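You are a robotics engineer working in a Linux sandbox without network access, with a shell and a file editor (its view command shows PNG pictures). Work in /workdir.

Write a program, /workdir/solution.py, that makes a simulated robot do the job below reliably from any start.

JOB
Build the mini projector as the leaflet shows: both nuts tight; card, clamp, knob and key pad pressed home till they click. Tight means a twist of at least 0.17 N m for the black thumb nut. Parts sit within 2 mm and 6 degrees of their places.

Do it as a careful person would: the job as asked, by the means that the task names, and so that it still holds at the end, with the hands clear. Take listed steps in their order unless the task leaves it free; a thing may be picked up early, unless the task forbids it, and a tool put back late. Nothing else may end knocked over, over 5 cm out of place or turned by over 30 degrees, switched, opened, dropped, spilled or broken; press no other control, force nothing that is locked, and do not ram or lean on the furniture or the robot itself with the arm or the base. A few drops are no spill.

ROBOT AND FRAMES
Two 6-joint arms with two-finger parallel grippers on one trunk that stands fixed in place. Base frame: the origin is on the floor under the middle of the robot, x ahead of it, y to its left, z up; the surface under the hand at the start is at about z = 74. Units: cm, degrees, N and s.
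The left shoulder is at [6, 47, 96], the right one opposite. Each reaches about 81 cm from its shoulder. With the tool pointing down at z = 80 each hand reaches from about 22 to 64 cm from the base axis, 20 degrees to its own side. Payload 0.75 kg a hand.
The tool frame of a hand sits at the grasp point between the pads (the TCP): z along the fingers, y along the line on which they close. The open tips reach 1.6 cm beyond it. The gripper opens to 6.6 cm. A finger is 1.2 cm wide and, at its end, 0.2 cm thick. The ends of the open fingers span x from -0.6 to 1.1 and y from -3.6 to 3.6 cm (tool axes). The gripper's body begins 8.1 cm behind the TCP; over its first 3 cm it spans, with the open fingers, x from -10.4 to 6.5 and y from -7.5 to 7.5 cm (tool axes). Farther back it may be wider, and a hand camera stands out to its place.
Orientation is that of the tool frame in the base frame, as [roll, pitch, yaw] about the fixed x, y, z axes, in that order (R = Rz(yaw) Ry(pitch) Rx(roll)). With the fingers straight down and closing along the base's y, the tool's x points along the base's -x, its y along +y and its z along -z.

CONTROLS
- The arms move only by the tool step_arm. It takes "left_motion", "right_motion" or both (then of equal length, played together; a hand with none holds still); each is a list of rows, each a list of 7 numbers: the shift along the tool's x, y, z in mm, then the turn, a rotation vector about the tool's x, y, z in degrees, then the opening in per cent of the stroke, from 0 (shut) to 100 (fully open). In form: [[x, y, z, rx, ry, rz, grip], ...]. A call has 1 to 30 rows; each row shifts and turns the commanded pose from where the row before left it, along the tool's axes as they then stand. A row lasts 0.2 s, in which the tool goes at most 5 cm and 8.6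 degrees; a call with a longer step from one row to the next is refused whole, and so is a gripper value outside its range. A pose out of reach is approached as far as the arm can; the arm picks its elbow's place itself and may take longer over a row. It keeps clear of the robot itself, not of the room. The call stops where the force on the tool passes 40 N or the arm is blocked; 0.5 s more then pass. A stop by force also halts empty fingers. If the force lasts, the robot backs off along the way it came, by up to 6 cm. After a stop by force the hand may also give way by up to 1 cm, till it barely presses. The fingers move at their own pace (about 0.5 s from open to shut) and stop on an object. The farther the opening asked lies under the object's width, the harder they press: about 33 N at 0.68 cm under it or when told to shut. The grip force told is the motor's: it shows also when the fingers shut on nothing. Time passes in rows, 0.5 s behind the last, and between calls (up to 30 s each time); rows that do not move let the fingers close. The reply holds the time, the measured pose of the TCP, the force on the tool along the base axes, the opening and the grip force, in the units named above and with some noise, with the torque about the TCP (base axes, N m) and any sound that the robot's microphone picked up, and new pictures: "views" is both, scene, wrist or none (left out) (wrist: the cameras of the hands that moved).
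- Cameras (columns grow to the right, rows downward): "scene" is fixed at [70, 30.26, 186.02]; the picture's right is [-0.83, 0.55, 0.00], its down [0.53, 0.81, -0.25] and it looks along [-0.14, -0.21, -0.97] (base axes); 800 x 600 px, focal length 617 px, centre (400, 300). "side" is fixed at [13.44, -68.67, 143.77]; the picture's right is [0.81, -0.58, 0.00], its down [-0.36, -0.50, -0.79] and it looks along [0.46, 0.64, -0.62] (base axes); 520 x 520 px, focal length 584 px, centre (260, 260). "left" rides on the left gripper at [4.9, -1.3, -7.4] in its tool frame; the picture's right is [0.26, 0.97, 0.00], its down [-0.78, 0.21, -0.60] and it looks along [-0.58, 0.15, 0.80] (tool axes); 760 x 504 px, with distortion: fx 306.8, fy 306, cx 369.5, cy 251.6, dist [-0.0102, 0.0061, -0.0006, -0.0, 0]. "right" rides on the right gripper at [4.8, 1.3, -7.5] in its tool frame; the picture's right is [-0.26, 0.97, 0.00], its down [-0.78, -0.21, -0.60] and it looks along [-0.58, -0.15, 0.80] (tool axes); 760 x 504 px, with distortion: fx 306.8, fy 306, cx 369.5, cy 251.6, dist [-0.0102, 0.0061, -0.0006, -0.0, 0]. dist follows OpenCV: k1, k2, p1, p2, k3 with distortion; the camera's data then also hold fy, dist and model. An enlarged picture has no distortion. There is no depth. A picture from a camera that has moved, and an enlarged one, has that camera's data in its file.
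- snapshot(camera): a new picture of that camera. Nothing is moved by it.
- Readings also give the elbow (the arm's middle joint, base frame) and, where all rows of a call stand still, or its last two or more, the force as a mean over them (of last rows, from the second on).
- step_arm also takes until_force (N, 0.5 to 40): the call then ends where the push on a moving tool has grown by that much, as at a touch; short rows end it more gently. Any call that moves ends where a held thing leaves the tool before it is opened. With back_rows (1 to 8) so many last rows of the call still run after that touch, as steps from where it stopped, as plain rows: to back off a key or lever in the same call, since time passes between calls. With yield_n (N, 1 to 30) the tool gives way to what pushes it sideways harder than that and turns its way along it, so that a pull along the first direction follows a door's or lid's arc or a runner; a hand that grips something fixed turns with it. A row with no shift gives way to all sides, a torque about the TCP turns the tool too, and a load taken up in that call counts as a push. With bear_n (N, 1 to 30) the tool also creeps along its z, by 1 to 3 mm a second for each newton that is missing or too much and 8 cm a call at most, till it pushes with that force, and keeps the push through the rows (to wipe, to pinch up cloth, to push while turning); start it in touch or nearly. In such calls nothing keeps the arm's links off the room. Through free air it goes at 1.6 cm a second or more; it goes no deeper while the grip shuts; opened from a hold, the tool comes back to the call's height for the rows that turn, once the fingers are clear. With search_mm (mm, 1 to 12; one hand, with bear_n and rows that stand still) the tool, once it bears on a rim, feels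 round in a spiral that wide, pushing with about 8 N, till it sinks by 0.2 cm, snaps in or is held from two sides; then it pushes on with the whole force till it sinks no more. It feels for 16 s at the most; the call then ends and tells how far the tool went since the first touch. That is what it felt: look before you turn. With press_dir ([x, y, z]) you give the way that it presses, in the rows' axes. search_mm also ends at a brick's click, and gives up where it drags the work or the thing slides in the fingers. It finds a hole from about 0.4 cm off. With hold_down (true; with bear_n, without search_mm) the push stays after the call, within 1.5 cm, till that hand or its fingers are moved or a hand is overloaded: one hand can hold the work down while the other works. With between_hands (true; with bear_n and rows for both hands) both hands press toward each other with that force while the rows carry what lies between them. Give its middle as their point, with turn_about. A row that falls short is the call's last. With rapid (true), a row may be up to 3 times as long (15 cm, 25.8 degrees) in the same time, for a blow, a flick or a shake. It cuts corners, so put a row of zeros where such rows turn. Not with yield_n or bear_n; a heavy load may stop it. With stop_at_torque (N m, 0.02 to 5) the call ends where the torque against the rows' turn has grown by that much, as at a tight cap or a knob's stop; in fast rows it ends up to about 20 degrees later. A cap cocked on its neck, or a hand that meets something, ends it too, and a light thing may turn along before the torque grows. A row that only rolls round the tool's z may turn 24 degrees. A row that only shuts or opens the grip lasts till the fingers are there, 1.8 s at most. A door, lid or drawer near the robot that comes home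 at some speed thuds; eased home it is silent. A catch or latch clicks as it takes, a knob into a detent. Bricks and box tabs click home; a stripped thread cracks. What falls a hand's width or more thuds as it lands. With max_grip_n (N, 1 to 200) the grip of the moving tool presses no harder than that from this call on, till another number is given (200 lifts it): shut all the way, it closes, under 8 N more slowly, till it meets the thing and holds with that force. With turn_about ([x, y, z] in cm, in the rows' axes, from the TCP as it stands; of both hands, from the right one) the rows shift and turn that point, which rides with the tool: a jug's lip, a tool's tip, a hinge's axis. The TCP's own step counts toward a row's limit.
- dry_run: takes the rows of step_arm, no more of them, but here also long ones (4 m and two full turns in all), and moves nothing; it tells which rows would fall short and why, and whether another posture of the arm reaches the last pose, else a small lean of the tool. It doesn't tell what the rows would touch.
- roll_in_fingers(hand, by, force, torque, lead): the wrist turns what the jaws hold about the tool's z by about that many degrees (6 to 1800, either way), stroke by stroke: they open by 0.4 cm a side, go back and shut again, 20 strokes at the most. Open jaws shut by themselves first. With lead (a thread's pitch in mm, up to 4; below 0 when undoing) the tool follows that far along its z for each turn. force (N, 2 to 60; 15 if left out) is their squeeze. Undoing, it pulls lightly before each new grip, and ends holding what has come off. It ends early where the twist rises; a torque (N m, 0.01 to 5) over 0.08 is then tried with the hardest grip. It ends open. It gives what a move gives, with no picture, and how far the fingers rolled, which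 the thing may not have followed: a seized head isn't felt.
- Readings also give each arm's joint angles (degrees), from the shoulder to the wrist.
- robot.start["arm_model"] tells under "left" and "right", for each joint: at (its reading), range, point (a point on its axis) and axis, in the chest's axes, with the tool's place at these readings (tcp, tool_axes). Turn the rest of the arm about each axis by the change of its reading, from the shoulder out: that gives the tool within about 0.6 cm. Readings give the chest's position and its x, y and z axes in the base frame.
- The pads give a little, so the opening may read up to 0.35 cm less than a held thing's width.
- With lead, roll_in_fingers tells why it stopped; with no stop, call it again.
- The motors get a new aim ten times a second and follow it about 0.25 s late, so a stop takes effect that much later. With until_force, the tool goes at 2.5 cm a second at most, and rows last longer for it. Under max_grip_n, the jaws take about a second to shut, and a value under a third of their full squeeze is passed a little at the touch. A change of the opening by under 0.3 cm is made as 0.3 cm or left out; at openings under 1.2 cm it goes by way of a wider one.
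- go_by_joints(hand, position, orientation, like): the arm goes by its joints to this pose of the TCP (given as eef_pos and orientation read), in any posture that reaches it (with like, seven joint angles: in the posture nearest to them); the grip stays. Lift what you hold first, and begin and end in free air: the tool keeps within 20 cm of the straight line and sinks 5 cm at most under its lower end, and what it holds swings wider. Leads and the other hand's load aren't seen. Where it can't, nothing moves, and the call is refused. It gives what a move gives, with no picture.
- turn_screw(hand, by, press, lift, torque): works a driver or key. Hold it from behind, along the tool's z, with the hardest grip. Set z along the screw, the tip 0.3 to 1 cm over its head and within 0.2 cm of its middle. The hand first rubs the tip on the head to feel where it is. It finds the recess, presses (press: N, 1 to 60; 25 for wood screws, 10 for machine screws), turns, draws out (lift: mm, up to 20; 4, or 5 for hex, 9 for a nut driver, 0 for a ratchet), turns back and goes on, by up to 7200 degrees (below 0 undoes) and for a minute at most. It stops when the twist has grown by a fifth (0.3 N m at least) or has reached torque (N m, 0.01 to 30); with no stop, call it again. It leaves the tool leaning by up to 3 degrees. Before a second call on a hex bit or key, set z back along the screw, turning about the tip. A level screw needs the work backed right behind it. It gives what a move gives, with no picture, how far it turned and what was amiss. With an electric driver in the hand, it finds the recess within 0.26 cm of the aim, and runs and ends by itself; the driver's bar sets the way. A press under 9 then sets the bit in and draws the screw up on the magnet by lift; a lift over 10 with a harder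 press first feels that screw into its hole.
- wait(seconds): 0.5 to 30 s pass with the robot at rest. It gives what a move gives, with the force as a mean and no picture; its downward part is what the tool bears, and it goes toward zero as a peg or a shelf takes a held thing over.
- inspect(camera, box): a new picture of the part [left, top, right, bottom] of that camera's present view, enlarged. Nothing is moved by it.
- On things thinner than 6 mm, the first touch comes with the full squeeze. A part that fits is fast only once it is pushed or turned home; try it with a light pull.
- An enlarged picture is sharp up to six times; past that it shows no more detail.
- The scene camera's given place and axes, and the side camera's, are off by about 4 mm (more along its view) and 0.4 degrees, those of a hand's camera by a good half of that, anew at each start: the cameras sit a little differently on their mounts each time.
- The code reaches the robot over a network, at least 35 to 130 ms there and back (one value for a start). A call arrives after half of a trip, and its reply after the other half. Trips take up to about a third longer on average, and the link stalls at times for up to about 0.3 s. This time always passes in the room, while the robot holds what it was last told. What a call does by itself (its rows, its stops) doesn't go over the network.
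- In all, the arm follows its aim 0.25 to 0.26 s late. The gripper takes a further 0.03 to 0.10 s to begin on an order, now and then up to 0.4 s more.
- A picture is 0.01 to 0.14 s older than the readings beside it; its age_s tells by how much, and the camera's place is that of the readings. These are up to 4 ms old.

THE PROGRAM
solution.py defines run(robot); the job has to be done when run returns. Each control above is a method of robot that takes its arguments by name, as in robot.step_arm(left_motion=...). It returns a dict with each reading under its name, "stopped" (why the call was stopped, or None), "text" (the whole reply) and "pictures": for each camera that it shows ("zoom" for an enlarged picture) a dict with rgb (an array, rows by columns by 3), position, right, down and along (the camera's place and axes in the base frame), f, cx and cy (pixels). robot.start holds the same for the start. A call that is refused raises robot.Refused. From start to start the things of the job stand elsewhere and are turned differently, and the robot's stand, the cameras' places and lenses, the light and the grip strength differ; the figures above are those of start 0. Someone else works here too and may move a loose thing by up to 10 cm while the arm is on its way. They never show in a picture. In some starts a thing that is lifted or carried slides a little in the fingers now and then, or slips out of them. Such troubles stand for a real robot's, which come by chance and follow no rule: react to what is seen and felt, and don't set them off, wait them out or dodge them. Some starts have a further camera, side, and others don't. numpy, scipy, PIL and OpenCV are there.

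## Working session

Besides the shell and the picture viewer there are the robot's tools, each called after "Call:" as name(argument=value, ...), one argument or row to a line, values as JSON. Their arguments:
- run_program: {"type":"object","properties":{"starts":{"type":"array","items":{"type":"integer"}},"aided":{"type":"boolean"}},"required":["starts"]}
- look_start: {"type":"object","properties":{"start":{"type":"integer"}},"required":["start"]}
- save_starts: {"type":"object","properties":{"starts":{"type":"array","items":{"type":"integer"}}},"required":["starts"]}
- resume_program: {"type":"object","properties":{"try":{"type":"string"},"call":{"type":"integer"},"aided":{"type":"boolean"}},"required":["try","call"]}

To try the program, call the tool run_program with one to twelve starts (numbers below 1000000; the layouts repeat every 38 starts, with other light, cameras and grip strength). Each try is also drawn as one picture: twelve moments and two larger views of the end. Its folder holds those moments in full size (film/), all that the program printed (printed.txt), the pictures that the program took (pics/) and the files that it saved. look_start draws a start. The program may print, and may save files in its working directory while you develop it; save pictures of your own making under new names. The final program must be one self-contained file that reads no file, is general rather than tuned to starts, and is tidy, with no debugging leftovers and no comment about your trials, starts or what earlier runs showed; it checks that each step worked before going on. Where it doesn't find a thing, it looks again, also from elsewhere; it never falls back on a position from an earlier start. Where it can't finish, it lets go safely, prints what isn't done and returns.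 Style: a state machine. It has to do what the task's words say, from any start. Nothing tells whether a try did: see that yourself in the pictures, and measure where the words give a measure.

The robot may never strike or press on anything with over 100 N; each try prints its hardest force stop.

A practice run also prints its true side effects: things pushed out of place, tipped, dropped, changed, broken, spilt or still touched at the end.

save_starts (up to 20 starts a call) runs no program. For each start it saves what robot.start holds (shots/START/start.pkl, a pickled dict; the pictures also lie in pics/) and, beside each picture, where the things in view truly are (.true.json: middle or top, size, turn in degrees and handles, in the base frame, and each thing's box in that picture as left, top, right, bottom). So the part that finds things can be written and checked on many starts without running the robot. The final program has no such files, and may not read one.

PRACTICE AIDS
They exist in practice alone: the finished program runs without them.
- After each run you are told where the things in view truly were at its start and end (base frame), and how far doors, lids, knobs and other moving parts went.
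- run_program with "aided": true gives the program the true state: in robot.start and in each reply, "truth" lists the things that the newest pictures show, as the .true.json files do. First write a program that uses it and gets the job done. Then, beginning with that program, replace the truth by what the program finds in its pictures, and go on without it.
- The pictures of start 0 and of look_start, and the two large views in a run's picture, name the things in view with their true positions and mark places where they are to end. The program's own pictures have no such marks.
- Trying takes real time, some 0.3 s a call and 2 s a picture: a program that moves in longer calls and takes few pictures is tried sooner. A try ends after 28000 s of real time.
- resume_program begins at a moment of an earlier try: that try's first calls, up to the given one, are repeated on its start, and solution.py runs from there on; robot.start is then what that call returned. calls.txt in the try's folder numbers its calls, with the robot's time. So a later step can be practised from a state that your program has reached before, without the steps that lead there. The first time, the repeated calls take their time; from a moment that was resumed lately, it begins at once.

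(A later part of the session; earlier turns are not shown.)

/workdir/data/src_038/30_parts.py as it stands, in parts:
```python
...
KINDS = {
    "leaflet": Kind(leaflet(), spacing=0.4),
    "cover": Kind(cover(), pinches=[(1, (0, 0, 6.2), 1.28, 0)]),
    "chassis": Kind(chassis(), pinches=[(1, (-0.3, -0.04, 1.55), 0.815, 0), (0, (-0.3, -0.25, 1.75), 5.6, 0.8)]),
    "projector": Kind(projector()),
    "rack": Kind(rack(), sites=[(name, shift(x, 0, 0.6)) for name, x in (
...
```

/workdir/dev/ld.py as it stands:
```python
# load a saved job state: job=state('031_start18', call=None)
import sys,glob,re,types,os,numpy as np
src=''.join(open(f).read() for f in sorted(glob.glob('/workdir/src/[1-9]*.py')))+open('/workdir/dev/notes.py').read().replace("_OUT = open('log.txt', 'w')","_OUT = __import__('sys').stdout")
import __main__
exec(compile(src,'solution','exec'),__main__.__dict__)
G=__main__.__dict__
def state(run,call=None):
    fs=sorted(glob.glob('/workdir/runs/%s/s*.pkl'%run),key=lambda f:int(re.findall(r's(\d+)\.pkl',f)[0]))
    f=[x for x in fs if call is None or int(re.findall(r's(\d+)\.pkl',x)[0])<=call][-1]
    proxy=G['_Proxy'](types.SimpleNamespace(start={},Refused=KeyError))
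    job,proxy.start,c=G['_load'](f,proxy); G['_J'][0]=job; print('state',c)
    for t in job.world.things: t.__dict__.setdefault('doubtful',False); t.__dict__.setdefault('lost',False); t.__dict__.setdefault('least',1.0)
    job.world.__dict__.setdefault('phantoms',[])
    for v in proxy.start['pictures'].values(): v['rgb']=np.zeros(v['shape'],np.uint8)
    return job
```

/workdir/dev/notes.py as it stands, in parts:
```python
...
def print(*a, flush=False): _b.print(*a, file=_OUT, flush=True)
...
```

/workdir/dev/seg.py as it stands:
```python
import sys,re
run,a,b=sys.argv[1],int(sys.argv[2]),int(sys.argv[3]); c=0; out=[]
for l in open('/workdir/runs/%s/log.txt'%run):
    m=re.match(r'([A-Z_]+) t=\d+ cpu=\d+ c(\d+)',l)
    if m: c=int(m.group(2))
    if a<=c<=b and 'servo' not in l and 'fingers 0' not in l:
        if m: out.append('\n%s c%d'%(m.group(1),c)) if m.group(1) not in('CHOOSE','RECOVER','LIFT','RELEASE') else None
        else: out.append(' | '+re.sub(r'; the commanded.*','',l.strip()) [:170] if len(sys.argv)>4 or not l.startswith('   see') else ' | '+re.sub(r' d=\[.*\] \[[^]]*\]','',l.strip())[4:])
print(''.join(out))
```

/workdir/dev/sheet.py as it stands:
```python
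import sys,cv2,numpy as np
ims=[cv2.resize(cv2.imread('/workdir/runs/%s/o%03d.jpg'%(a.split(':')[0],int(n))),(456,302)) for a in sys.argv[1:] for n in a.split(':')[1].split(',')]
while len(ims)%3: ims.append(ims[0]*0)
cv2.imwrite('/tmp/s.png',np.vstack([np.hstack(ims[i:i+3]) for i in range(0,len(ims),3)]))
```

```bash
cd /workdir/dev; export OMP_NUM_THREADS=1 OPENBLAS_NUM_THREADS=1; python seg.py 038_start37 262 336 2>&1 | cut -c1-420 | head -30; echo; python seg.py 038_start7 84 200 2>&1 | cut -c1-300 | head -24
```

```text
GRASP c263 | #94 rack 0.61 | #95 white plate 0.62 err [3 -1 1] | grip 4.89 of 5.00 f=23.8
CARRY c269 | DROPPED white plate row 9 at [37 13 85] | carry: the held thing left the tool (test)
SURVEY c272 | TRUTH c276 grooved lens plate [46.3 30.6 76.8] -> [39.2 17.8 76.2] tilt 20 yaw -117.0 | enter white plate 0.30 [17.4 -0.6] -1
EXAMINE c280 | RIVALS #96 white plate   | tilt -1 true 20 [39.2, 17.8, 76.2] | RIVALS #97 white plate   | tilt -1 true 20 [39.2, 17.8, 76.2] | examine: the white plate is not where it was
SURVEY c288 | enter white plate 0.22 [87.9 -23.8] -1
EXAMINE c295 | plan white plate left w5.0 lean0->(35,10)0
APPROACH c295 | #98 rack 0.56 | #99 white plate 0.62 err [3 -1 2]
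GRASP c298 | #100 rack 0.58 | #101 white plate 0.59 err [3 -1 1] | grip 4.89 of 5.00 f=23.8
CARRY c304 | #102 white plate 0.54 err [2 1 0] | #103 chassis 0.50 err [2 1 0]
INSERT c306 | #104 white plate 0.54 err [2 1 -0] | #105 chassis 0.56 err [2 1 0] | DOWN h 1.44 of 1.60 xy[-0.7 0.2] F[-1 2 10] RIM | ROCK0 h 1.44 -> 0.69 xy[0.7 -1.1] F[3 -1 0] | ROCK0 h 0.69 -> 0.07 xy[0.8 -1.1] F[4 -1 4] | #106 white plate 0.55 err [1 1 1]
VERIFY c317 | TRUTH c318 grooved lens plate [39.2 17.8 76.2] -> [34.5 9.9 77.0] tilt 0 yaw -105.0 | #107 chassis 0.57 err [1 1 0] | VERIFY #108 white plate snug 0.62 loose 0.63 [-0.4 -0.5 1.4] [-2.9 -0.5 -0.0] | SEATED white plate [0.5 0.0 0.0] | choose: no way to take the white plate
EXAMINE c320 | choose: no way to take the white plate
EXAMINE c324 | choose: no way to take the white plate
EXAMINE c326 | choose: no way to take the white plate
EXAMINE c328 | choose: no way to take the white plate
EXAMINE c330 | choose: no way to take the white plate
EXAMINE c332 | choose: no way to take the white plate | GAVE UP white plate | plan blue plate left w5.0 lean0->(34,7)0
APPROACH c335 | #109 rack 0.49 | #110 blue plate 0.55 err [3 -0 -1]


CARRY c84 | DROPPED board row 11 at [51 39 84] | carry: the held thing left the tool (test)
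SURVEY c87 | TRUTH c91 green main board [69.6 11.9 75.0] -> [52.8 41.7 74.9] tilt 145 yaw 11.0 | #21 rack 0.64 | #22 stand 0.67 | RIVALS #23 board r1:0.54 r2:0.22 r2:0.20 r4:0.18 [52.6 42.0 74.8] | tilt 145 true 145 [52.8, 41.7, 74.9]
EXAMINE c95 | RIVALS #24 board r1:0.64 r1:0.25 r2:0.17 r5:0.16 [52.7 42.0 74.7] | tilt 145 true 145 [52.8, 41.7, 74.9] | #25 rack 0.45 | RIVALS #26 board r1:0.62 r4:0.16 r5:0.16 r5:0.14 [52.7 42.0 74.7] | tilt 145 true 145 [52.8, 41.7, 74.9] | plan board left w2.0 lean18->(44,19)18
APPROACH c99 | #27 board 0.66 err [-1 3 -1]
GRASP c102 | #28 board 0.67 err [-1 3 -1] | TEXT c106 stopped in row 6 (left hand): the force on the tool changed by as much as was asked | grasp: the left arm stopped in row 6 (left hand): the force on the tool changed by as much as was asked | plan board left w2.0 lean17->(44,19)18
APPROACH c109 | #29 board 0.23 err [-1 2 -1] | approach: the board is not where it was
SURVEY c121 | #30 rack 0.64 | RIVALS #31 board   | tilt -1 true 180 [53.1, 41.4, 75.0] | #32 rack 0.64 | RIVALS #33 board   | tilt -1 true 180 [53.1, 41.4, 75.0] | #34 rack 0.60 | #35 stand 0.60 | RIVALS #36 board   | tilt -1 true 180 [53.1, 41.4, 75.0] | #37 stand 0.70 | RIVALS #38 board r3:0.02 r3
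SWEEP c133 | #49 stand 0.57 | #50 speaker 0.00 err [-2 4 -0] | #51 funnel 0.00 err [-2 3 0] | RIVALS #52 board r2:0.59 r2:0.52 r2:0.26 r2:0.17 [53.2 42.0 74.7] | tilt 179 true 180 [53.1, 41.4, 75.0]
EXAMINE c139 | #53 rack 0.47 | RIVALS #54 board r2:0.59 r2:0.58 r1:0.55 r5:0.39 [53.0 41.7 74.9] | tilt 179 true 180 [53.1, 41.4, 75.0] | #55 rack 0.47 | RIVALS #56 board r2:0.63 r2:0.63 r1:0.33 r5:0.18 [53.0 41.7 74.9] | tilt 179 true 180 [53.1, 41.4, 75.0] | #57 rack 0.47 | RIVALS #58 board r2:0.6
APPROACH c150 | #62 board 0.49 err [-1 3 -1]
GRASP c154 | #63 board 0.50 err [-1 3 -1] | grip 4.68 of 4.80 f=32.6
CARRY c160 | #64 board 0.72 err [-1 4 -1]
SET_DOWN c163
EXAMINE c168 | TRUTH c171 green main board [53.1 41.4 75.0] -> [55.7 11.8 75.7] tilt 103 yaw 29.0 | #65 nut 0.52 err [1 4 -1] | RIVALS #66 board r3:0.53 r1:0.16 r1:0.15 [55.7 12.1 75.6] | tilt 102 true 103 [55.7, 11.8, 75.7] | RIVALS #67 board r3:0.50 [55.7 12.2 75.6] | tilt 103 true 103 [55.7, 11.8
APPROACH c173 | #68 board 0.65 err [-0 3 -1]
GRASP c176 | #69 board 0.65 err [-0 3 -0] | grip 4.68 of 4.80 f=26.6
CARRY c184 | #70 board 0.56 err [0 3 0]
SET_DOWN c187
EXAMINE c192 | TRUTH c194 green main board [55.7 11.8 75.7] -> [48.1 3.7 75.7] tilt 103 yaw 0.0 | #71 nut 0.53 err [1 4 -0] | RIVALS #72 board r3:0.56 r1:0.19 r1:0.19 r4:0.16 [48.1 4.1 75.7] | tilt 102 true 103 [48.1, 3.7, 75.7] | #73 nut 0.52 err [0 4 -1] | RIVALS #74 board r3:0.50 [48.1 4.1 75.7] 
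APPROACH c198 | #75 board 0.40 err [1 5 2]
```

```bash
cd /workdir/dev; export OMP_NUM_THREADS=1 OPENBLAS_NUM_THREADS=1; python seg.py 038_start7 198 350 2>&1 | sed 's/| #[0-9]* [a-z ]* 0\.[0-9]*\( err \[[^]]*\]\)\?//g; s/| RIVALS[^|]*//g' | cut -c1-260 | grep -v "^[A-Z_]* c[0-9]* *$" | head -40; python sheet.py 038_start7:28,29,31,54,66,75
```

```text
GRASP c202  | grasp: the fingers do not get down to the board | plan board right w2.8 lean38->(40,-20)39
GRASP c216  | grasp: the fingers do not get down to the board | plan board right w2.8 lean38->(40,-20)53
APPROACH c226 | TRUTH c229 green main board [48.1 3.8 75.7] -> [48.3 2.7 75.0] tilt 180 yaw 70.0  | approach: the board is not where it was
SURVEY c236   | tilt 130 true 180 [48.3, 2.7, 75.0]
EXAMINE c243  | tilt 180 true 180 [48.3, 2.7, 75.0]  | tilt 180 true 180 [48.3, 2.7, 75.0]  | tilt 180 true 180 [48.3, 2.7, 75.0]  | tilt 180 true 180 [48.3, 2.7, 75.0]  | tilt 179 true 180 [48.3, 2.7, 75.0] | plan board left w4.8~ lean12->(44,20)12
GRASP c258  | grip 4.96 of 4.80 f=33.2 
CARRY c265  | plan board left w4.8 lean12->(44,20)12
EXAMINE c276 | TRUTH c278 green main board [48.3 2.7 75.0] -> [43.8 19.9 75.0] tilt 180 yaw 0.0 | tilt 180 true 180 [43.8, 19.9, 75.0]  | tilt 179 true 180 [43.8, 19.9, 75.0] | tilt 180 true 180 [43.8, 19.9, 75.0]  | tilt 180 true 180 [43.8, 19.9, 75.0] | tilt
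GRASP c291  | grip 4.68 of 4.80 f=32.7
EXAMINE c306 | TRUTH c309 green main board [43.8 19.9 75.0] -> [56.2 11.7 75.7] tilt 103 yaw 30.0  | tilt 103 true 103 [56.2, 11.7, 75.7] | tilt 103 true 103 [56.2, 11.7, 75.7] | plan board left w4.8 lean12->(48,5)12 + right w2.8 lean38->(40,-20)53
GRASP c314  | grip 4.68 of 4.80 f=26.5
EXAMINE c328 | TRUTH c330 green main board [56.2 11.7 75.7] -> [48.0 3.8 75.7] tilt 103 yaw 0.0  | tilt 102 true 103 [48.0, 3.8, 75.7]  | tilt 103 true 103 [48.0, 3.8, 75.7] | plan board right w2.8 lean38->(40,-20)39
GRASP c338  | grasp: the fingers do not get down to the board | GAVE UP board | plan speaker left w2.2 lean0->(34,3)0
```

View /tmp/s.png

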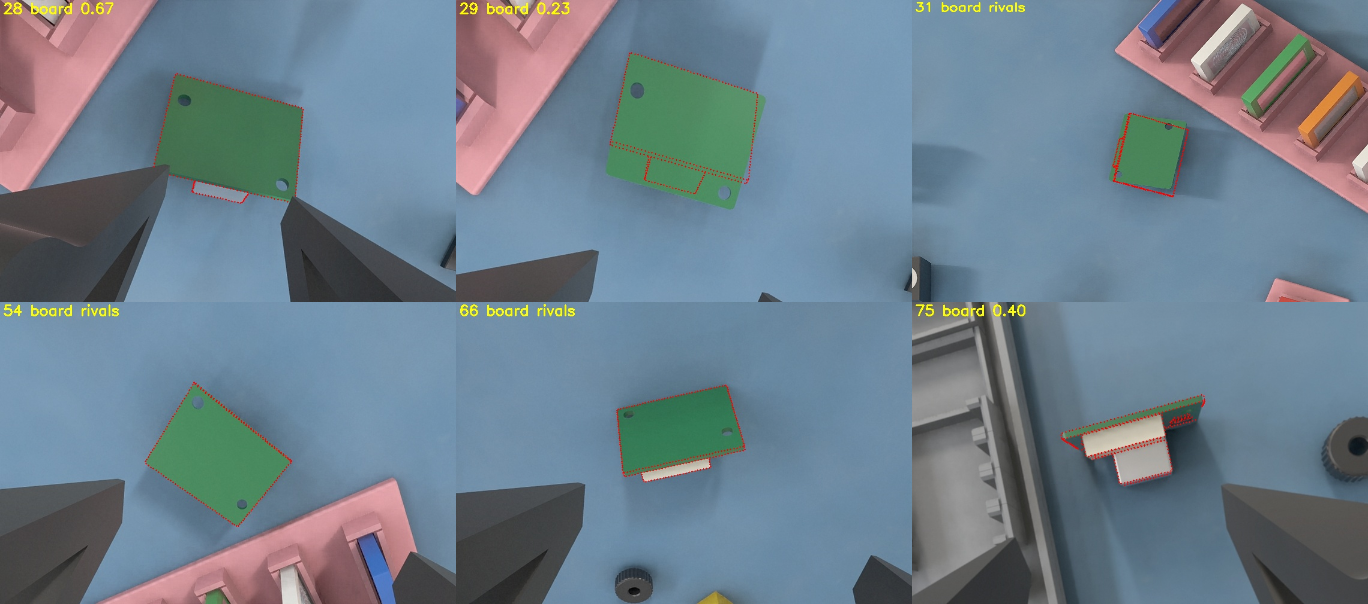

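```bash
cd /workdir/dev; awk '/^GRASP t=.* c202/,/^GRASP t=.* c216/' ../runs/038_start7/log.txt | cut -c1-160 | head -40;  awk '/^GRASP t=.* c338/,/GAVE UP/' ../runs/038_start7/log.txt | cut -c1-160 | head -20; cat notes.py | cut -c1-220
```

```text
GRASP t=442 cpu=153 c202
   servo [-0.4 -1.4 -1.6]
   see #76 board 0.53 d=[0.3 -0.4 1.6] [-0.8 0.9 -0.2] err [1 4 1]
grasp: the fingers do not get down to the board
   servo [-0.7 -0.7 -0.3] [-2.1 -2.1 -6.5] [-3.7 -3.3 -6.5] [-2.7 -2.9 -6.5] [-2.1 -1.8 -6.2]
RECOVER t=451 cpu=153 c209
CHOOSE t=455 cpu=153 c212
   plan board right w2.8 lean38->(40,-20)39
APPROACH t=455 cpu=154 c212
   see #77 board 0.36 d=[0.3 0.2 -0.7] [0.2 -0.2 -0.5] err [1 3 -1]
GRASP t=464 cpu=155 c216
GRASP t=794 cpu=274 c338
   servo [0.7 -0.7 -0.6]
   see #119 board 0.31 d=[-0.3 -0.2 -0.4] [0.3 0.0 -0.1] err [-0 3 -1]
grasp: the fingers do not get down to the board
   servo [-1.0 -0.3 -1.5] [-1.6 -2.6 -7.3] [-1.8 -2.9 -7.5] [-1.1 -3.1 -7.6] [-1.4 -3.1 -7.6]
RECOVER t=803 cpu=274 c345
CHOOSE t=808 cpu=274 c348
GAVE UP board


import pickle, io, os, time as _t, traceback
_N = [0]; _J = [None]; _SERVO = []; _T0 = _t.process_time(); _LOG = []; _VIEWS = []; _CALLS = [0]; _TRUTH = [[]]
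_TN = dict(chassis='chassis', lamp='lamp', funnel='funnel', fan='fan', board='board', speaker='speaker', lens='projector lens', cover='cover', card='card', clamp='clamp', nut='nut', mirror='mirror', knob='knob', keypad='
_TN.update({'white plate': 'grooved', 'orange plate': 'orange', 'blue plate': 'blue'})
import builtins as _b
_OUT = open('log.txt', 'w')
def print(*a, flush=False): _b.print(*a, file=_OUT, flush=True)
def _f(v, n=2): return '[' + ' '.join('%.*f' % (n, x) for x in np.ravel(v)) + ']'
def _opt(name, default=None): return globals().get('DEV_' + name, default)
class _Proxy:
    def __init__(s, robot, start=None): s._r = robot; s.start = start or robot.start; s.Refused = robot.Refused
    def __getattr__(s, name):
        f = getattr(s._r, name)
        def call(**k):
            r = f(**k); _CALLS[0] += 1
            if 'truth' in r and r.get('pictures'): _TRUTH[0] = r['truth']; _moved(r['truth'])
            if name not in ('inspect', 'snapshot'):
                _LOG.append((_CALLS[0], name, k, {a: b for a, b in r.items() if a not in ('pictures', 'truth')}))
                extra = [l for l in r['text'].split('\n') if not l.startswith(('left_', 'right_', 'clock', 'chest', 'left joints', 'right joints', 'stops so far'))]
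                if extra and name != 'go_by_joints': print('   TEXT c%d' % _CALLS[0], ' | '.join(extra)[:500])
            return r
        return call
def _true(t):
    c = [np.array(x['centre']) for x in _TRUTH[0] if _TN.get(t.name, '#') in x['name']]
    return min(c, key=lambda p: np.linalg.norm(p - t.centre)) if c else None
def _ref(s):
    for n, k in KINDS.items():
        if k.shape is s: return n
    for n in ('PALM', 'PLATFORM', 'UPPER_LINK', 'FORE_LINK'):
        if globals()[n] is s: return n
    return ('jaws', round(2 * np.abs(s.solids[0].points[:, 1]).min(), 2))
def _shot(tag, view, shape, pose):
    _N[0] += 1
    im = (255 * (view.rgb / 255.) ** 0.7).astype(np.uint8); w = _J[0].world
    others = [(s, T) for s, T in w.occluders(view) if s is not shape or gap(T, pose)[0] > 1.5]
    for u in Outline(view, shape, pose, others, 900).uv: cv2.circle(im, (int(round(u[0])), int(round(u[1]))), 1, (255, 0, 0) if 'card' not in tag else (0, 255, 255), -1)
    cv2.putText(im, '%d %s' % (_N[0], tag), (5, 22), 0, 0.8, (255, 255, 0), 2)
    cv2.imwrite('o%03d.jpg' % _N[0], im[..., ::-1]); return _N[0]
class _P(pickle.Pickler):
    def persistent_id(s, o):
        if isinstance(o, _Proxy): return ('robot',)
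        if isinstance(o, type) and globals().get(o.__name__) is o: return ('g', o.__name__)
        if isinstance(o, Kind): return ('k', [n for n, k in KINDS.items() if k is o][0])
        if isinstance(o, Shape) and _ref(o) in KINDS: return ('s', _ref(o))
        if isinstance(o, Step): return ('t', [i for i, x in enumerate(LEAFLET_STEPS) if x is o][0])
def _load(path, proxy):
    class U(pickle.Unpickler):
        def persistent_load(s, p): return {'robot': lambda: proxy, 'g': lambda: globals()[p[1]], 'k': lambda: KINDS[p[1]], 's': lambda: KINDS[p[1]].shape, 't': lambda: LEAFLET_STEPS[p[1]]}[p[0]]()
    return U(open(path, 'rb')).load()
def _flush():
    pickle.dump(_LOG, open('log.pkl', 'wb')); pickle.dump(_VIEWS, open('views.pkl', 'wb'))
def _keep(n, t, v, F):
    if _opt('VIEWS'):
        w = _J[0].world; same = [x for x in _VIEWS if x['id'] == id(v) and x['call'] == _CALLS[0]]
        _VIEWS.append(dict(n=n, id=id(v), call=_CALLS[0], jpg=same[0]['jpg'] if same else cv2.imencode('.jpg', v.rgb, [1, 94, cv2.IMWRITE_JPEG_SAMPLING_FACTOR, 0x111111])[1], f=v.f, centre=v.centre, camera=v.pose, name=t
                       parent=type(t.parent).__name__, doubt=w.doubt(v.camera, t, t.shape) if hasattr(v.camera, 'sway') else None, fit=F.pose, merit=F.merit, truth=_TRUTH[0], others=[(_ref(s), T) for s, T in w.occluders(
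_LAST = {}
def _moved(truth):
    job = _J[0]
    for x in truth:
        c = np.array(x['centre']); old = _LAST.setdefault(x['name'], [])
        if old and min(np.linalg.norm(c - o) for o in old) > 0.45 and not (job and job.holding and _TN.get(job.thing.name, '#') in x['name']):
            print('   TRUTH c%d %s %s -> %s tilt %s yaw %s' % (_CALLS[0], x['name'], _f(min(old, key=lambda o: np.linalg.norm(c - o)), 1), _f(c, 1), x.get('tilt'), x.get('yaw')))
    for name in {x['name'] for x in truth}:
        if not (job and job.holding and _TN.get(job.thing.name, '#') in name): _LAST[name] = [np.array(x['centre']) for x in truth if x['name'] == name] + (_LAST[name][:3] if 'groov' in name else [])
def note(kind, *a):
    if kind != 'servo' and _SERVO: print('   servo', ' '.join(_SERVO)); _SERVO.clear()
    if kind == 'state':
        job = _J[0] = a[0]
        print('%s t=%.0f cpu=%.0f c%d' % (a[1].upper(), max(x.reply['clock'] for x in job.arms.values()), _t.process_time() - _T0, _CALLS[0]), flush=True)
        if a[1] == 'choose' and _opt('SAVE'):
            st = job.robot.start; st = dict(st, pictures={k: dict(v, rgb=np.broadcast_to(np.uint8(0), v['rgb'].shape)) for k, v in st['pictures'].items()})
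            for v in st['pictures'].values(): v['shape'] = v.pop('rgb').shape
            for x in job.arms.values(): x.reply = {k: v for k, v in x.reply.items() if k != 'pictures'}
            _P(open('s%d.pkl' % _CALLS[0], 'wb')).dump((job, st, _CALLS[0]))
        if a[1] == 'choose': _flush()
        if job.troubles > _opt('TROUBLES', 99) or _CALLS[0] > _opt('CALLS', 1600) or (job.steps and job.steps[0].name == _opt('UNTIL')): raise SystemExit
    elif kind == 'measure':
        t, v, F = a; d = offset(t.shape, t.pose, F.pose); w = _J[0].world; tr = _true(t)
        n = _shot('%s %.2f' % (t.name, F.merit), v, t.shape, F.pose)
        print('   see #%d %s %.2f d=%s %s' % (n, t.name, F.merit, _f(d[:3] * 10, 1), _f(d[3:] / DEG, 1)), '' if tr is None else 'err ' + _f(10 * (apply(F.pose, t.shape.centre) - tr), 0))
        _keep(n, t, v, F)
    elif kind == 'rivals':
        t, v, R = a; tr = [x for x in _TRUTH[0] if _TN.get(t.name, '#') in x['name']]; tr = min(tr, key=lambda x: np.linalg.norm(np.array(x['centre']) - t.centre), default={})
        n = _shot('%s rivals' % t.name, v, t.shape, R[0][1].pose if R else t.pose); _keep(n, t, v, R[0][1] if R else Fit(t.pose))
        if _VIEWS: _VIEWS[-1]['rivals'] = [(m, f.pose) for m, f in R]
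        print('   RIVALS #%d %s' % (n, t.name), ' '.join('r%d:%.2f' % (t.kind.rest_near(f.pose)[0], m) for m, f in R[:4]), _f(apply(R[0][1].pose, t.shape.centre), 1) if R else '', '| tilt %.0f true' % (math.acos(np.clip(
    elif kind == 'fingers': print('   fingers %.2f' % a[2].merit, _f(to_twist(inv(a[0].pose) @ a[2].pose)[:3]))
    elif kind == 'enter': print('   enter %s %.2f' % (a[0], a[3]), _f(a[2].pose[:2, 3], 1), round(heading(a[2].pose)))
    elif kind == 'bench': print('   bench %.1f -> %.1f' % a)
    elif kind == 'servo': _SERVO.append(_f(a[1] * 10, 1))
    elif kind == 'plan':
        print('   plan', a[0].thing.name, ' + '.join('%s w%.1f%s lean%.0f->(%.0f,%.0f)%.0f' % (l.hand, l.grip.width, '~' if l.grip.span > l.grip.width else '', math.acos(min(1, -(a[0].thing.pose @ l.grip.pose)[2, 2])) / 
    elif kind == 'grip': print('   grip %.2f of %.2f f=%s' % (a[0].arm.opening, a[0].leg.grip.width, a[0].arm.reply[a[0].arm.hand + '_gripper_force']))
    elif kind == 'descend': print('   DOWN h %.2f of %.2f xy%s F%s %s' % (a[1], a[2], _f(a[3][:2] * 10, 1), _f(a[0].arm.force, 0), 'RIM' if a[1] > a[2] - 0.25 else ''))
    elif kind == 'rock': print('   ROCK%d h %.2f -> %.2f xy%s F%s %s' % (a[1], a[2], a[0].height(), _f(a[0].arm.miss(a[0].goal(), a[0].thing.local[:3, 3])[:2] * 10, 1), _f(a[0].arm.force, 0), 'CLICK' if 'snap' in a[0].ar
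    elif kind == 'audit':
        print('   audit %s %d of %d' % (a[0].name, a[1], a[2]))
    elif kind == 'stroke': x = a[0].arm; print('   stroke %.2f twist %.2f z %.2f q6 %.0f open %.2f f %s F%s' % (a[1], x.twist, x.pose[2, 3], x.joints.read[5], x.opening, x.reply[x.hand + '_gripper_force'], _f(x.force, 0)
    elif kind == 'press': print('   press %d h %.2f F%s %s' % (a[1], a[2], _f(a[0].arm.force, 0), 'CLICK' if 'snap' in a[0].arm.heard else ''))
    elif kind == 'verify':
        t, v, snug, loose, e = a; n = _shot('%s %.2f' % (t.name, loose.merit), v, t.shape, loose.pose); _keep(n, t, v, loose)
        print('   VERIFY #%d %s snug %.2f loose %.2f %s %s' % (n, t.name, snug.merit, loose.merit, _f(e[:3] * 10, 1), _f(e[3:] / DEG, 1)))
    elif kind == 'seated':
        t = a[0].thing; c = [x for x in _TRUTH[0] if 'chassis' in x['name']]; tr = _true(t)
        if c and tr is not None:
            C = shift(*c[0]['centre'][:2], TABLE) @ turn(2, c[0]['yaw']); e = apply(inv(C), tr) - apply(inv(a[0].chassis.pose), t.centre)
            print('   SEATED %s %s%s' % (t.name, _f(e * 10, 1), ' OFF' if np.abs(e).max() > 0.2 else ''))
    elif kind != 'guess': print('   ' + kind, *[_f(x) if isinstance(x, np.ndarray) else '%.2f' % x if isinstance(x, float) else x for x in a])
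def run(robot):
    proxy = _Proxy(robot)
    try:
        if _opt('RESUME'):
            job, proxy.start, _CALLS[0] = _load('/workdir/runs/' + _opt('RESUME'), proxy)
            for v in proxy.start['pictures'].values(): v['rgb'] = np.zeros(v['shape'], np.uint8)
            for t in job.world.things: t.__dict__.setdefault('sought', False); t.__dict__.setdefault('doubtful', False); t.__dict__.setdefault('lost', not t.found); t.__dict__.setdefault('least', 1.0)
            job.__dict__.setdefault('turned', None); job.world.__dict__.setdefault('phantoms', [])
            job.survey = lambda: (job.__dict__.pop('survey'), job.choose)[1]; job.survey.__name__ = 'resumed'
        else: job = Job(proxy)
        if _opt('ONLY'): job.steps = [s for s in job.steps if s.name in _opt('ONLY')]
        if _opt('HOOK'): _opt('HOOK')(job)
        job.run()
    except SystemExit: print('dev stop')
    except Exception: print(traceback.format_exc()[-900:]); _b.print('CRASH')
    finally: _flush()
```

```bash
cd /workdir/dev; export OMP_NUM_THREADS=1 OPENBLAS_NUM_THREADS=1; grep -h "RIVALS #[0-9]* \(card\|mirror\)" ../runs/038_start18/log.txt | cut -c1-120 | sed -n '1,4p;22,26p'; cat ../runs/03[0-8]*/log.txt | grep -h "^   enter" | awk '{n=$2; m=$3; if ($3=="plate") {n=$2$3; m=$4}; c[n]++; if (m<0.33) l[n]++} END {for (k in c) printf "%s %d/%d; ", k, l[k], c[k]}'; cat t_stuck.py
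```

```text
   RIVALS #39 card r3:0.65 r0:0.49 r1:0.47 r0:0.40 [40.9 8.0 76.1] | tilt 134 true 127 [41.0, 7.6, 76.1]
   RIVALS #41 card r1:0.54 r1:0.35 r1:0.30 r1:0.28 [40.9 8.0 76.1] | tilt 131 true 127 [41.0, 7.6, 76.1]
   RIVALS #43 card r1:0.49 r1:0.41 r1:0.31 r1:0.22 [40.9 8.0 76.3] | tilt 130 true 127 [41.0, 7.6, 76.1]
   RIVALS #45 card r1:0.43 r1:0.37 r1:0.29 r1:0.20 [40.9 8.1 76.2] | tilt 126 true 127 [41.0, 7.6, 76.1]
   RIVALS #85 card r1:0.53 r1:0.41 r1:0.34 r1:0.29 [41.0 8.0 76.1] | tilt 131 true 127 [41.0, 7.6, 76.1]
   RIVALS #87 card r1:0.48 r1:0.40 r0:0.31 r1:0.31 [40.9 8.0 76.3] | tilt 130 true 127 [41.0, 7.6, 76.1]
   RIVALS #89 card r1:0.43 r1:0.37 r1:0.29 r1:0.28 [40.9 8.1 76.2] | tilt 126 true 127 [41.0, 7.6, 76.1]
   RIVALS #91 card r1:0.44 r1:0.37 r1:0.28 r1:0.20 [41.0 8.0 76.1] | tilt 127 true 127 [41.0, 7.6, 76.1]
   RIVALS #93 card r1:0.43 r1:0.37 r1:0.29 r1:0.20 [41.0 8.1 76.2] | tilt 131 true 127 [41.0, 7.6, 76.1]
funnel 8/106; stand 0/79; cradle 0/79; fan 16/93; mirror 2/15; projector 3/11; nut 18/186; board 5/93; speaker 6/108; card 5/22; leaflet 15/79; orangeplate 12/28; lens 7/94; blueplate 3/10; knob 4/87; lamp 15/97; clamp 0/87; whiteplate 5/20; keypad 0/84; rack 0/79; chassis 0/89; cover 0/83; import sys; sys.path.insert(0,'/workdir/dev')
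from ld import *
import time
for run in sys.argv[1:]:
    j=state(*[int(x) if x.isdigit() else x for x in run.split(':')]); t0=time.time()
    legs=j.next_step(); print('%.1f s'%(time.time()-t0)); note('plan',j,legs) if legs else print('none')
    print('; '.join('%s%s %s %d %s m%d'%(t.name,'' if t.known else '?',t.centre[:2].round(1),round(heading(t.pose)),'' if t.pose[2,2]>.95 else t.pose[2,:3].round(1),t.moves) for t in j.world.things if not t.parent))
    t=j.thing
    for askew in (False,True):
        g=grips_of(t.name,askew); c=grip_costs(t.shape,t.pose[None],g)[:,0]
        for h in (0,1):
            o=[k for k in np.argsort(c[h]) if np.isfinite(c[h,k])]
            r=[(k,j.planner.check(t,t.pose,g[k],True,j.world.obstacles(t))[0]) for k in o[:150]]
            print('askew' if askew else 'plain',HANDS[h],len(o),'reachable;',[('%.1f+%.1f w%.1f lean%.0f'%(c[h,k],x,g[k].width,math.acos(-(t.pose@g[k].pose)[2,2])/DEG)) for k,x in r if np.isfinite(x)][:4], 'best %.1f'%c[h].min())
```

```bash
cd /workdir/dev; export OMP_NUM_THREADS=1 OPENBLAS_NUM_THREADS=1; python seg.py 038_start18 551 604 2>&1 | cut -c1-250 | head -8; n=$(grep -h "RIVALS #[0-9]* mirror" ../runs/038_start18/log.txt | sed -n '2p;3p;5p' | sed 's/.*#\([0-9]*\).*/\1/' | tr '\n' ',' | sed 's/,$//'); python sheet.py 038_start18:39,41,43,$n
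```

```text
CARRY c551 | DROPPED mirror row 6 at [51 15 85] | carry: the held thing left the tool (test)
SURVEY c554 | TRUTH c558 green framed mirror [56.5 34.2 76.8] -> [49.3 20.8 76.8] tilt 90 yaw -77.0 | #217 chassis 0.66 err [-2 2 1] | #218 rack 0.58 | #219 stand 0.61 | RIVALS #220 mirror r0:0.46 r1:0.27 r1:0.21 r1:0.21 [49.1 21.4 76.4] | tilt 90 tr
EXAMINE c564 | #221 rack 0.55 | RIVALS #222 mirror r0:0.46 r1:0.23 r1:0.19 r1:0.15 [49.1 21.1 76.8] | tilt 90 true 90 [49.3, 20.8, 76.8] | #223 rack 0.49 | #224 stand 0.61 | RIVALS #225 mirror r1:0.43 r1:0.22 r1:0.15 r1:0.15 [49.1 21.2 76.8] | tilt 9
EXAMINE c570 | #226 rack 0.55 | RIVALS #227 mirror r0:0.45 r1:0.19 r1:0.18 r1:0.15 [49.1 21.1 76.8] | tilt 90 true 90 [49.3, 20.8, 76.8] | #228 rack 0.51 | #229 stand 0.61 | RIVALS #230 mirror r1:0.43 r1:0.22 r1:0.18 r1:0.15 [49.1 21.2 76.8] | tilt 9
EXAMINE c576 | #231 rack 0.56 | RIVALS #232 mirror r0:0.45 r1:0.24 r1:0.18 r1:0.15 [49.1 21.1 76.8] | tilt 89 true 90 [49.3, 20.8, 76.8] | #233 rack 0.50 | #234 stand 0.61 | RIVALS #235 mirror r1:0.43 r1:0.33 r1:0.20 r1:0.17 [49.1 21.2 76.8] | tilt 9
EXAMINE c584 | #238 chassis 0.45 err [-3 3 -0] | #239 rack 0.57 | RIVALS #240 mirror r0:0.46 r1:0.19 r1:0.15 [49.1 21.1 76.8] | tilt 89 true 90 [49.3, 20.8, 76.8] | #241 rack 0.50 | #242 stand 0.61 | RIVALS #243 mirror r1:0.43 r1:0.22 r1:0.15 [49.1 2
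EXAMINE c590 | #244 rack 0.56 | RIVALS #245 mirror r0:0.46 r1:0.15 r1:0.15 [49.1 21.1 76.8] | tilt 90 true 90 [49.3, 20.8, 76.8] | #246 rack 0.49 | #247 stand 0.62 | RIVALS #248 mirror r1:0.44 r1:0.23 r1:0.17 [49.1 21.2 76.8] | tilt 90 true 90 [49.3,
```

View /tmp/s.png

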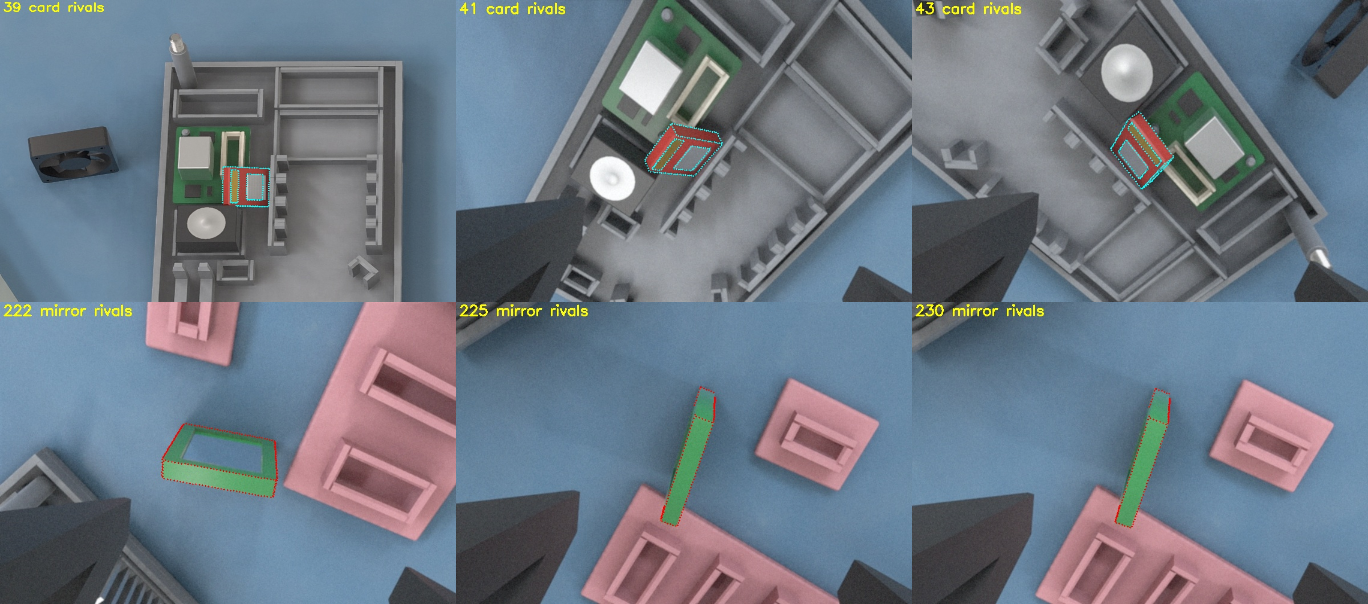

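```bash
cd /workdir/dev; export OMP_NUM_THREADS=1 OPENBLAS_NUM_THREADS=1; ls ../runs/038_start18/s5[67]*.pkl ../runs/038_start18/s1[345]*.pkl; cat ld.py; python t_stuck.py 038_start18:570 2>&1 | cut -c1-400; python - <<'E'
from ld import *
for n in KINDS:
    k=KINDS[n]
    if k.pinches and not k.large: print(n,[r[2,:3].round(2).tolist() for r in k.rests], len(k.guises))
E
```

```text
../runs/038_start18/s136.pkl
../runs/038_start18/s148.pkl
../runs/038_start18/s564.pkl
../runs/038_start18/s568.pkl
../runs/038_start18/s570.pkl
../runs/038_start18/s574.pkl
../runs/038_start18/s576.pkl
# load a saved job state: job=state('031_start18', call=None)
import sys,glob,re,types,os,numpy as np
src=''.join(open(f).read() for f in sorted(glob.glob('/workdir/src/[1-9]*.py')))+open('/workdir/dev/notes.py').read().replace("_OUT = open('log.txt', 'w')","_OUT = __import__('sys').stdout")
import __main__
exec(compile(src,'solution','exec'),__main__.__dict__)
G=__main__.__dict__
def state(run,call=None):
    fs=sorted(glob.glob('/workdir/runs/%s/s*.pkl'%run),key=lambda f:int(re.findall(r's(\d+)\.pkl',f)[0]))
    f=[x for x in fs if call is None or int(re.findall(r's(\d+)\.pkl',x)[0])<=call][-1]
    proxy=G['_Proxy'](types.SimpleNamespace(start={},Refused=KeyError))
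    job,proxy.start,c=G['_load'](f,proxy); G['_J'][0]=job; print('state',c)
    for t in job.world.things: t.__dict__.setdefault('doubtful',False); t.__dict__.setdefault('lost',False); t.__dict__.setdefault('least',1.0)
    job.world.__dict__.setdefault('phantoms',[])
    for v in proxy.start['pictures'].values(): v['rgb']=np.zeros(v['shape'],np.uint8)
    return job
state 570
0.6 s
none
leaflet [81.6  7. ] 4  m0; cover [ 69.5 -29.8] 52  m0; chassis [41.4  6.1] -122  m1; rack [56.2 32.5] -89  m0; stand [45.9 26.1] 101  m0; cradle [ 45.9 -10.6] 90  m0; mirror [49.1 21.2] -76 [-0. -1. -0.] m0; lens [66.5  9.4] -44 [ 0.6 -0.  -0.8] m0; clamp [35.9 32.3] -180 [0. 1. 0.] m1; nut [ 42.1 -23.6] -7  m0; keypad [ 53.6 -28.8] 102  m0; knob [ 55.5 -14. ] 5  m0; nut [ 54.  -39.2] 0  m0
plain left 30 reachable; ['0.6+0.0 w0.7 lean0', '0.6+0.0 w0.7 lean0', '0.7+0.0 w0.7 lean12', '0.7+0.0 w0.7 lean12'] best 0.6
plain right 0 reachable; [] best inf
askew left 327 reachable; ['1.6+0.0 w0.7 lean0', '1.6+0.0 w0.7 lean0', '1.6+0.0 w0.7 lean0', '1.7+0.0 w0.7 lean12'] best 1.6
askew right 0 reachable; [] best inf
board [[0.0, 0.0, 1.0], [0.0, -0.56, -0.83], [0.0, 0.0, -1.0], [0.0, 0.98, -0.22], [0.79, 0.0, -0.62], [-0.79, 0.0, -0.62]] 1
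speaker [[0.0, 0.0, 1.0], [1.0, 0.0, 0.0], [0.0, 0.0, -1.0], [0.0, 1.0, 0.0]] 2
card [[0.0, 0.0, 1.0], [0.0, 1.0, 0.0], [1.0, 0.0, 0.0], [0.0, 0.0, -1.0]] 2
funnel [[0.0, 0.0, 1.0], [-1.0, 0.0, -0.0], [1.0, 0.0, 0.0], [0.47, 0.0, -0.88], [0.67, -0.65, -0.35], [0.67, 0.65, -0.35], [0.0, 1.0, -0.0], [0.0, -1.0, -0.0]] 1
lamp [[0.0, 0.0, 1.0], [1.0, 0.0, 0.0], [-1.0, 0.0, -0.01], [0.01, 0.0, -1.0], [0.0, 1.0, -0.0], [0.0, -1.0, -0.0]] 1
orange plate [[0.0, 0.0, 1.0], [1.0, 0.0, 0.0]] 4
white plate [[0.0, 0.0, 1.0], [1.0, 0.0, 0.0]] 4
blue plate [[0.0, 0.0, 1.0], [1.0, 0.0, 0.0]] 4
mirror [[0.0, 0.0, 1.0], [1.0, 0.0, 0.0]] 4
fan [[0.0, 0.0, 1.0], [1.0, 0.0, 0.0], [0.0, 1.0, 0.0], [0.0, 0.0, -1.0]] 8
lens [[0.0, 0.0, 1.0], [0.0, 1.0, 0.0], [0.0, -1.0, 0.0]] 1
clamp [[0.0, 0.0, 1.0], [0.0, 1.0, 0.0], [0.0, 0.0, -1.0], [1.0, 0.0, 0.0]] 2
nut [[0.0, 0.0, 1.0], [0.0, 0.0, -1.0], [0.0, 1.0, 0.0]] 1
keypad [[0.0, 0.0, 1.0], [0.0, 0.0, -1.0], [0.0, 1.0, 0.0], [1.0, 0.0, 0.0]] 2
knob [[0.0, 0.0, 1.0], [0.0, 0.0, -1.0], [0.0, 1.0, 0.0]] 1
```

```bash
cd /workdir/dev; export OMP_NUM_THREADS=1 OPENBLAS_NUM_THREADS=1; python seg.py 038_start18 718 925 2>&1 | sed 's/| #[0-9]* [a-z ]* 0\.[0-9]*\( err \[[^]]*\]\)\?//g; s/| RIVALS[^|]*//g; s/| TRUTH[^|]*//g' | cut -c1-230 | grep -v "^[A-Z_]* c[0-9]* *$" | head -30; cat ed.py; sed -n '/^def fit/,$p' ../src/40_vision.py; sed -n '/^def strain/,/^def [a-z]*[^n](/p' ../src/10_geom.py
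```

```text
CARRY c718 | DROPPED cover row 4 at [68 -35 86] | carry: the held thing left the tool (test)
SURVEY c721 | enter cover 0.60 [67.9 -33.7] 20
EXAMINE c726 | tilt 0 true 0 [68.1, -34.1, 77.4] | tilt 0 true 0 [68.1, -34.1, 77.4] | plan cover right w1.3~ lean29->(64,-36)29
GRASP c733  | grip 1.56 of 1.28 f=33.2 
CARRY c740 | carry: a pose is out of reach | plan cover right w1.3 lean27->(68,-36)25
SET_DOWN c746 | plan cover right w1.3~ lean25->(68,-36)25
GRASP c755  | grip 1.34 of 1.28 f=33.2 
CARRY c762  | plan cover right w1.3 lean25->(68,-36)25
SET_DOWN c771 | plan cover right w1.3~ lean29->(64,-36)29
GRASP c779  | grip 1.56 of 1.28 f=33.4 
CARRY c786 | carry: a pose is out of reach | plan cover right w1.3 lean27->(68,-36)25
SET_DOWN c792 | plan cover right w1.3~ lean25->(68,-36)25
GRASP c800  | grip 1.34 of 1.28 f=33.0 
CARRY c807  | plan cover right w1.3 lean24->(68,-36)25
SET_DOWN c814 | plan cover right w1.3~ lean25->(68,-36)25
GRASP c822  | grip 1.34 of 1.28 f=28.9 
CARRY c829  | plan cover right w1.3 lean24->(68,-36)25
SET_DOWN c836 | plan nut right w2.2 lean0->(48,-36)0
GRASP c844  | grip 2.04 of 2.20 f=32.1
SET_DOWN c853 | plan keypad right w3.8 lean0->(48,-28)0
GRASP c861  | grip 3.67 of 3.80 f=32.7
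SET_DOWN c870 | plan cover right w1.3 lean25->(60,-36)25 + right w1.3 lean25->(41,6)25
GRASP c878  | grip 1.34 of 1.28 f=32.3 
SET_DOWN c888 | plan cover right w1.3 lean25->(41,6)25
GRASP c896  | grip 1.34 of 1.28 f=28.1 
INSERT c908  | DOWN h 1.28 of 1.20 xy[-0.6 -0.9] F[-2 -5 11] RIM | ROCK0 h 1.28 -> 0.27 xy[0.9 2.3] F[3 3 0] | ROCK0 h 0.27 -> -0.09 xy[0.9 0.6] F[0 -0 4] 
VERIFY c921 | VERIFY #326 cover snug 0.66 loose 0.65 [-0.6 -0.6 -0.4] [0.1 -0.2 0.3] | SEATED cover [0.5 -0.8 -0.5] | plan nut right w2.2 lean0->(41,-4)0
GRASP c925  | grip 2.06 of 2.20 f=32.8
def sub(path, old, new, count=1):
    path='/workdir/src/'+[f for f in __import__('os').listdir('/workdir/src') if f.startswith(str(path))][0] if isinstance(path,int) else path
    s=open(path).read()
    assert old in s, (path, old[:70])
    open(path,'w').write(s.replace(old,new,count))
def between(path, start, end, new):
    path='/workdir/src/'+[f for f in __import__('os').listdir('/workdir/src') if f.startswith(str(path))][0] if isinstance(path,int) else path
    s=open(path).read()
    a=s.index(start); b=s.index(end,a+1) if end else len(s)
    open(path,'w').write(s[:a]+new+s[b:])
def fit(view, shape, start, cov, others=(), riders=(), count=3, only=None):
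    """Aligns a shape with the view. Others stay where they are; riders move with the shape."""
    def context(pose):
        return list(others) + [(s, pose @ T) for s, T in riders]

    rough = rough_poses(view, shape, start, cov, context(start), count, only)
    tried = [refine(view, shape, T, start, cov, context(T), (9,), 200, only) for T in rough]
    if not tried:
        return Fit(start)
    best = max(tried, key=lambda f: f.merit)
    return refine(view, shape, best.pose, start, cov, context(best.pose), (6, 3.5), only=only)
def strain(hand, T):
    """How awkward tool poses are for an arm: about 0 when at ease, infinite where it cannot go."""
    q = inverse(hand, T)
    allowed = ((q > JOINT_LOW) & (q < JOINT_HIGH)).all(-1)
    stretch, twist, roll = (np.maximum(v, 0) for v in (66 - q[..., 2], abs(q[..., 3]) - 40, abs(q[..., 5]) - 130))
    lean = np.arccos(np.clip(-T[..., 2, 2], -1, 1)) / DEG
    return np.where(allowed, (stretch / 24) ** 3 + (twist / 50) ** 2 + (roll / 50) ** 2 + (lean / 35) ** 2
                    + np.maximum(q[..., 1] - 65, 0) / 2, np.inf)


def gravity_torques(hand, q):
    """Torque (N m) that the arm's own weight puts on each joint."""
    frames, axes = link_frames(hand, q), jacobian(hand, q)[3:].T
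    torques = np.zeros(6)
    for link, mass, centre in LINK_MASSES:
        levers = apply(frames[link], centre) - np.array([F[:3, 3] for F in frames[:link + 1]])
        torques[:link + 1] += (axes[:link + 1] * np.cross(levers, -0.0981 * mass * UP)).sum(1)
    return torques
```

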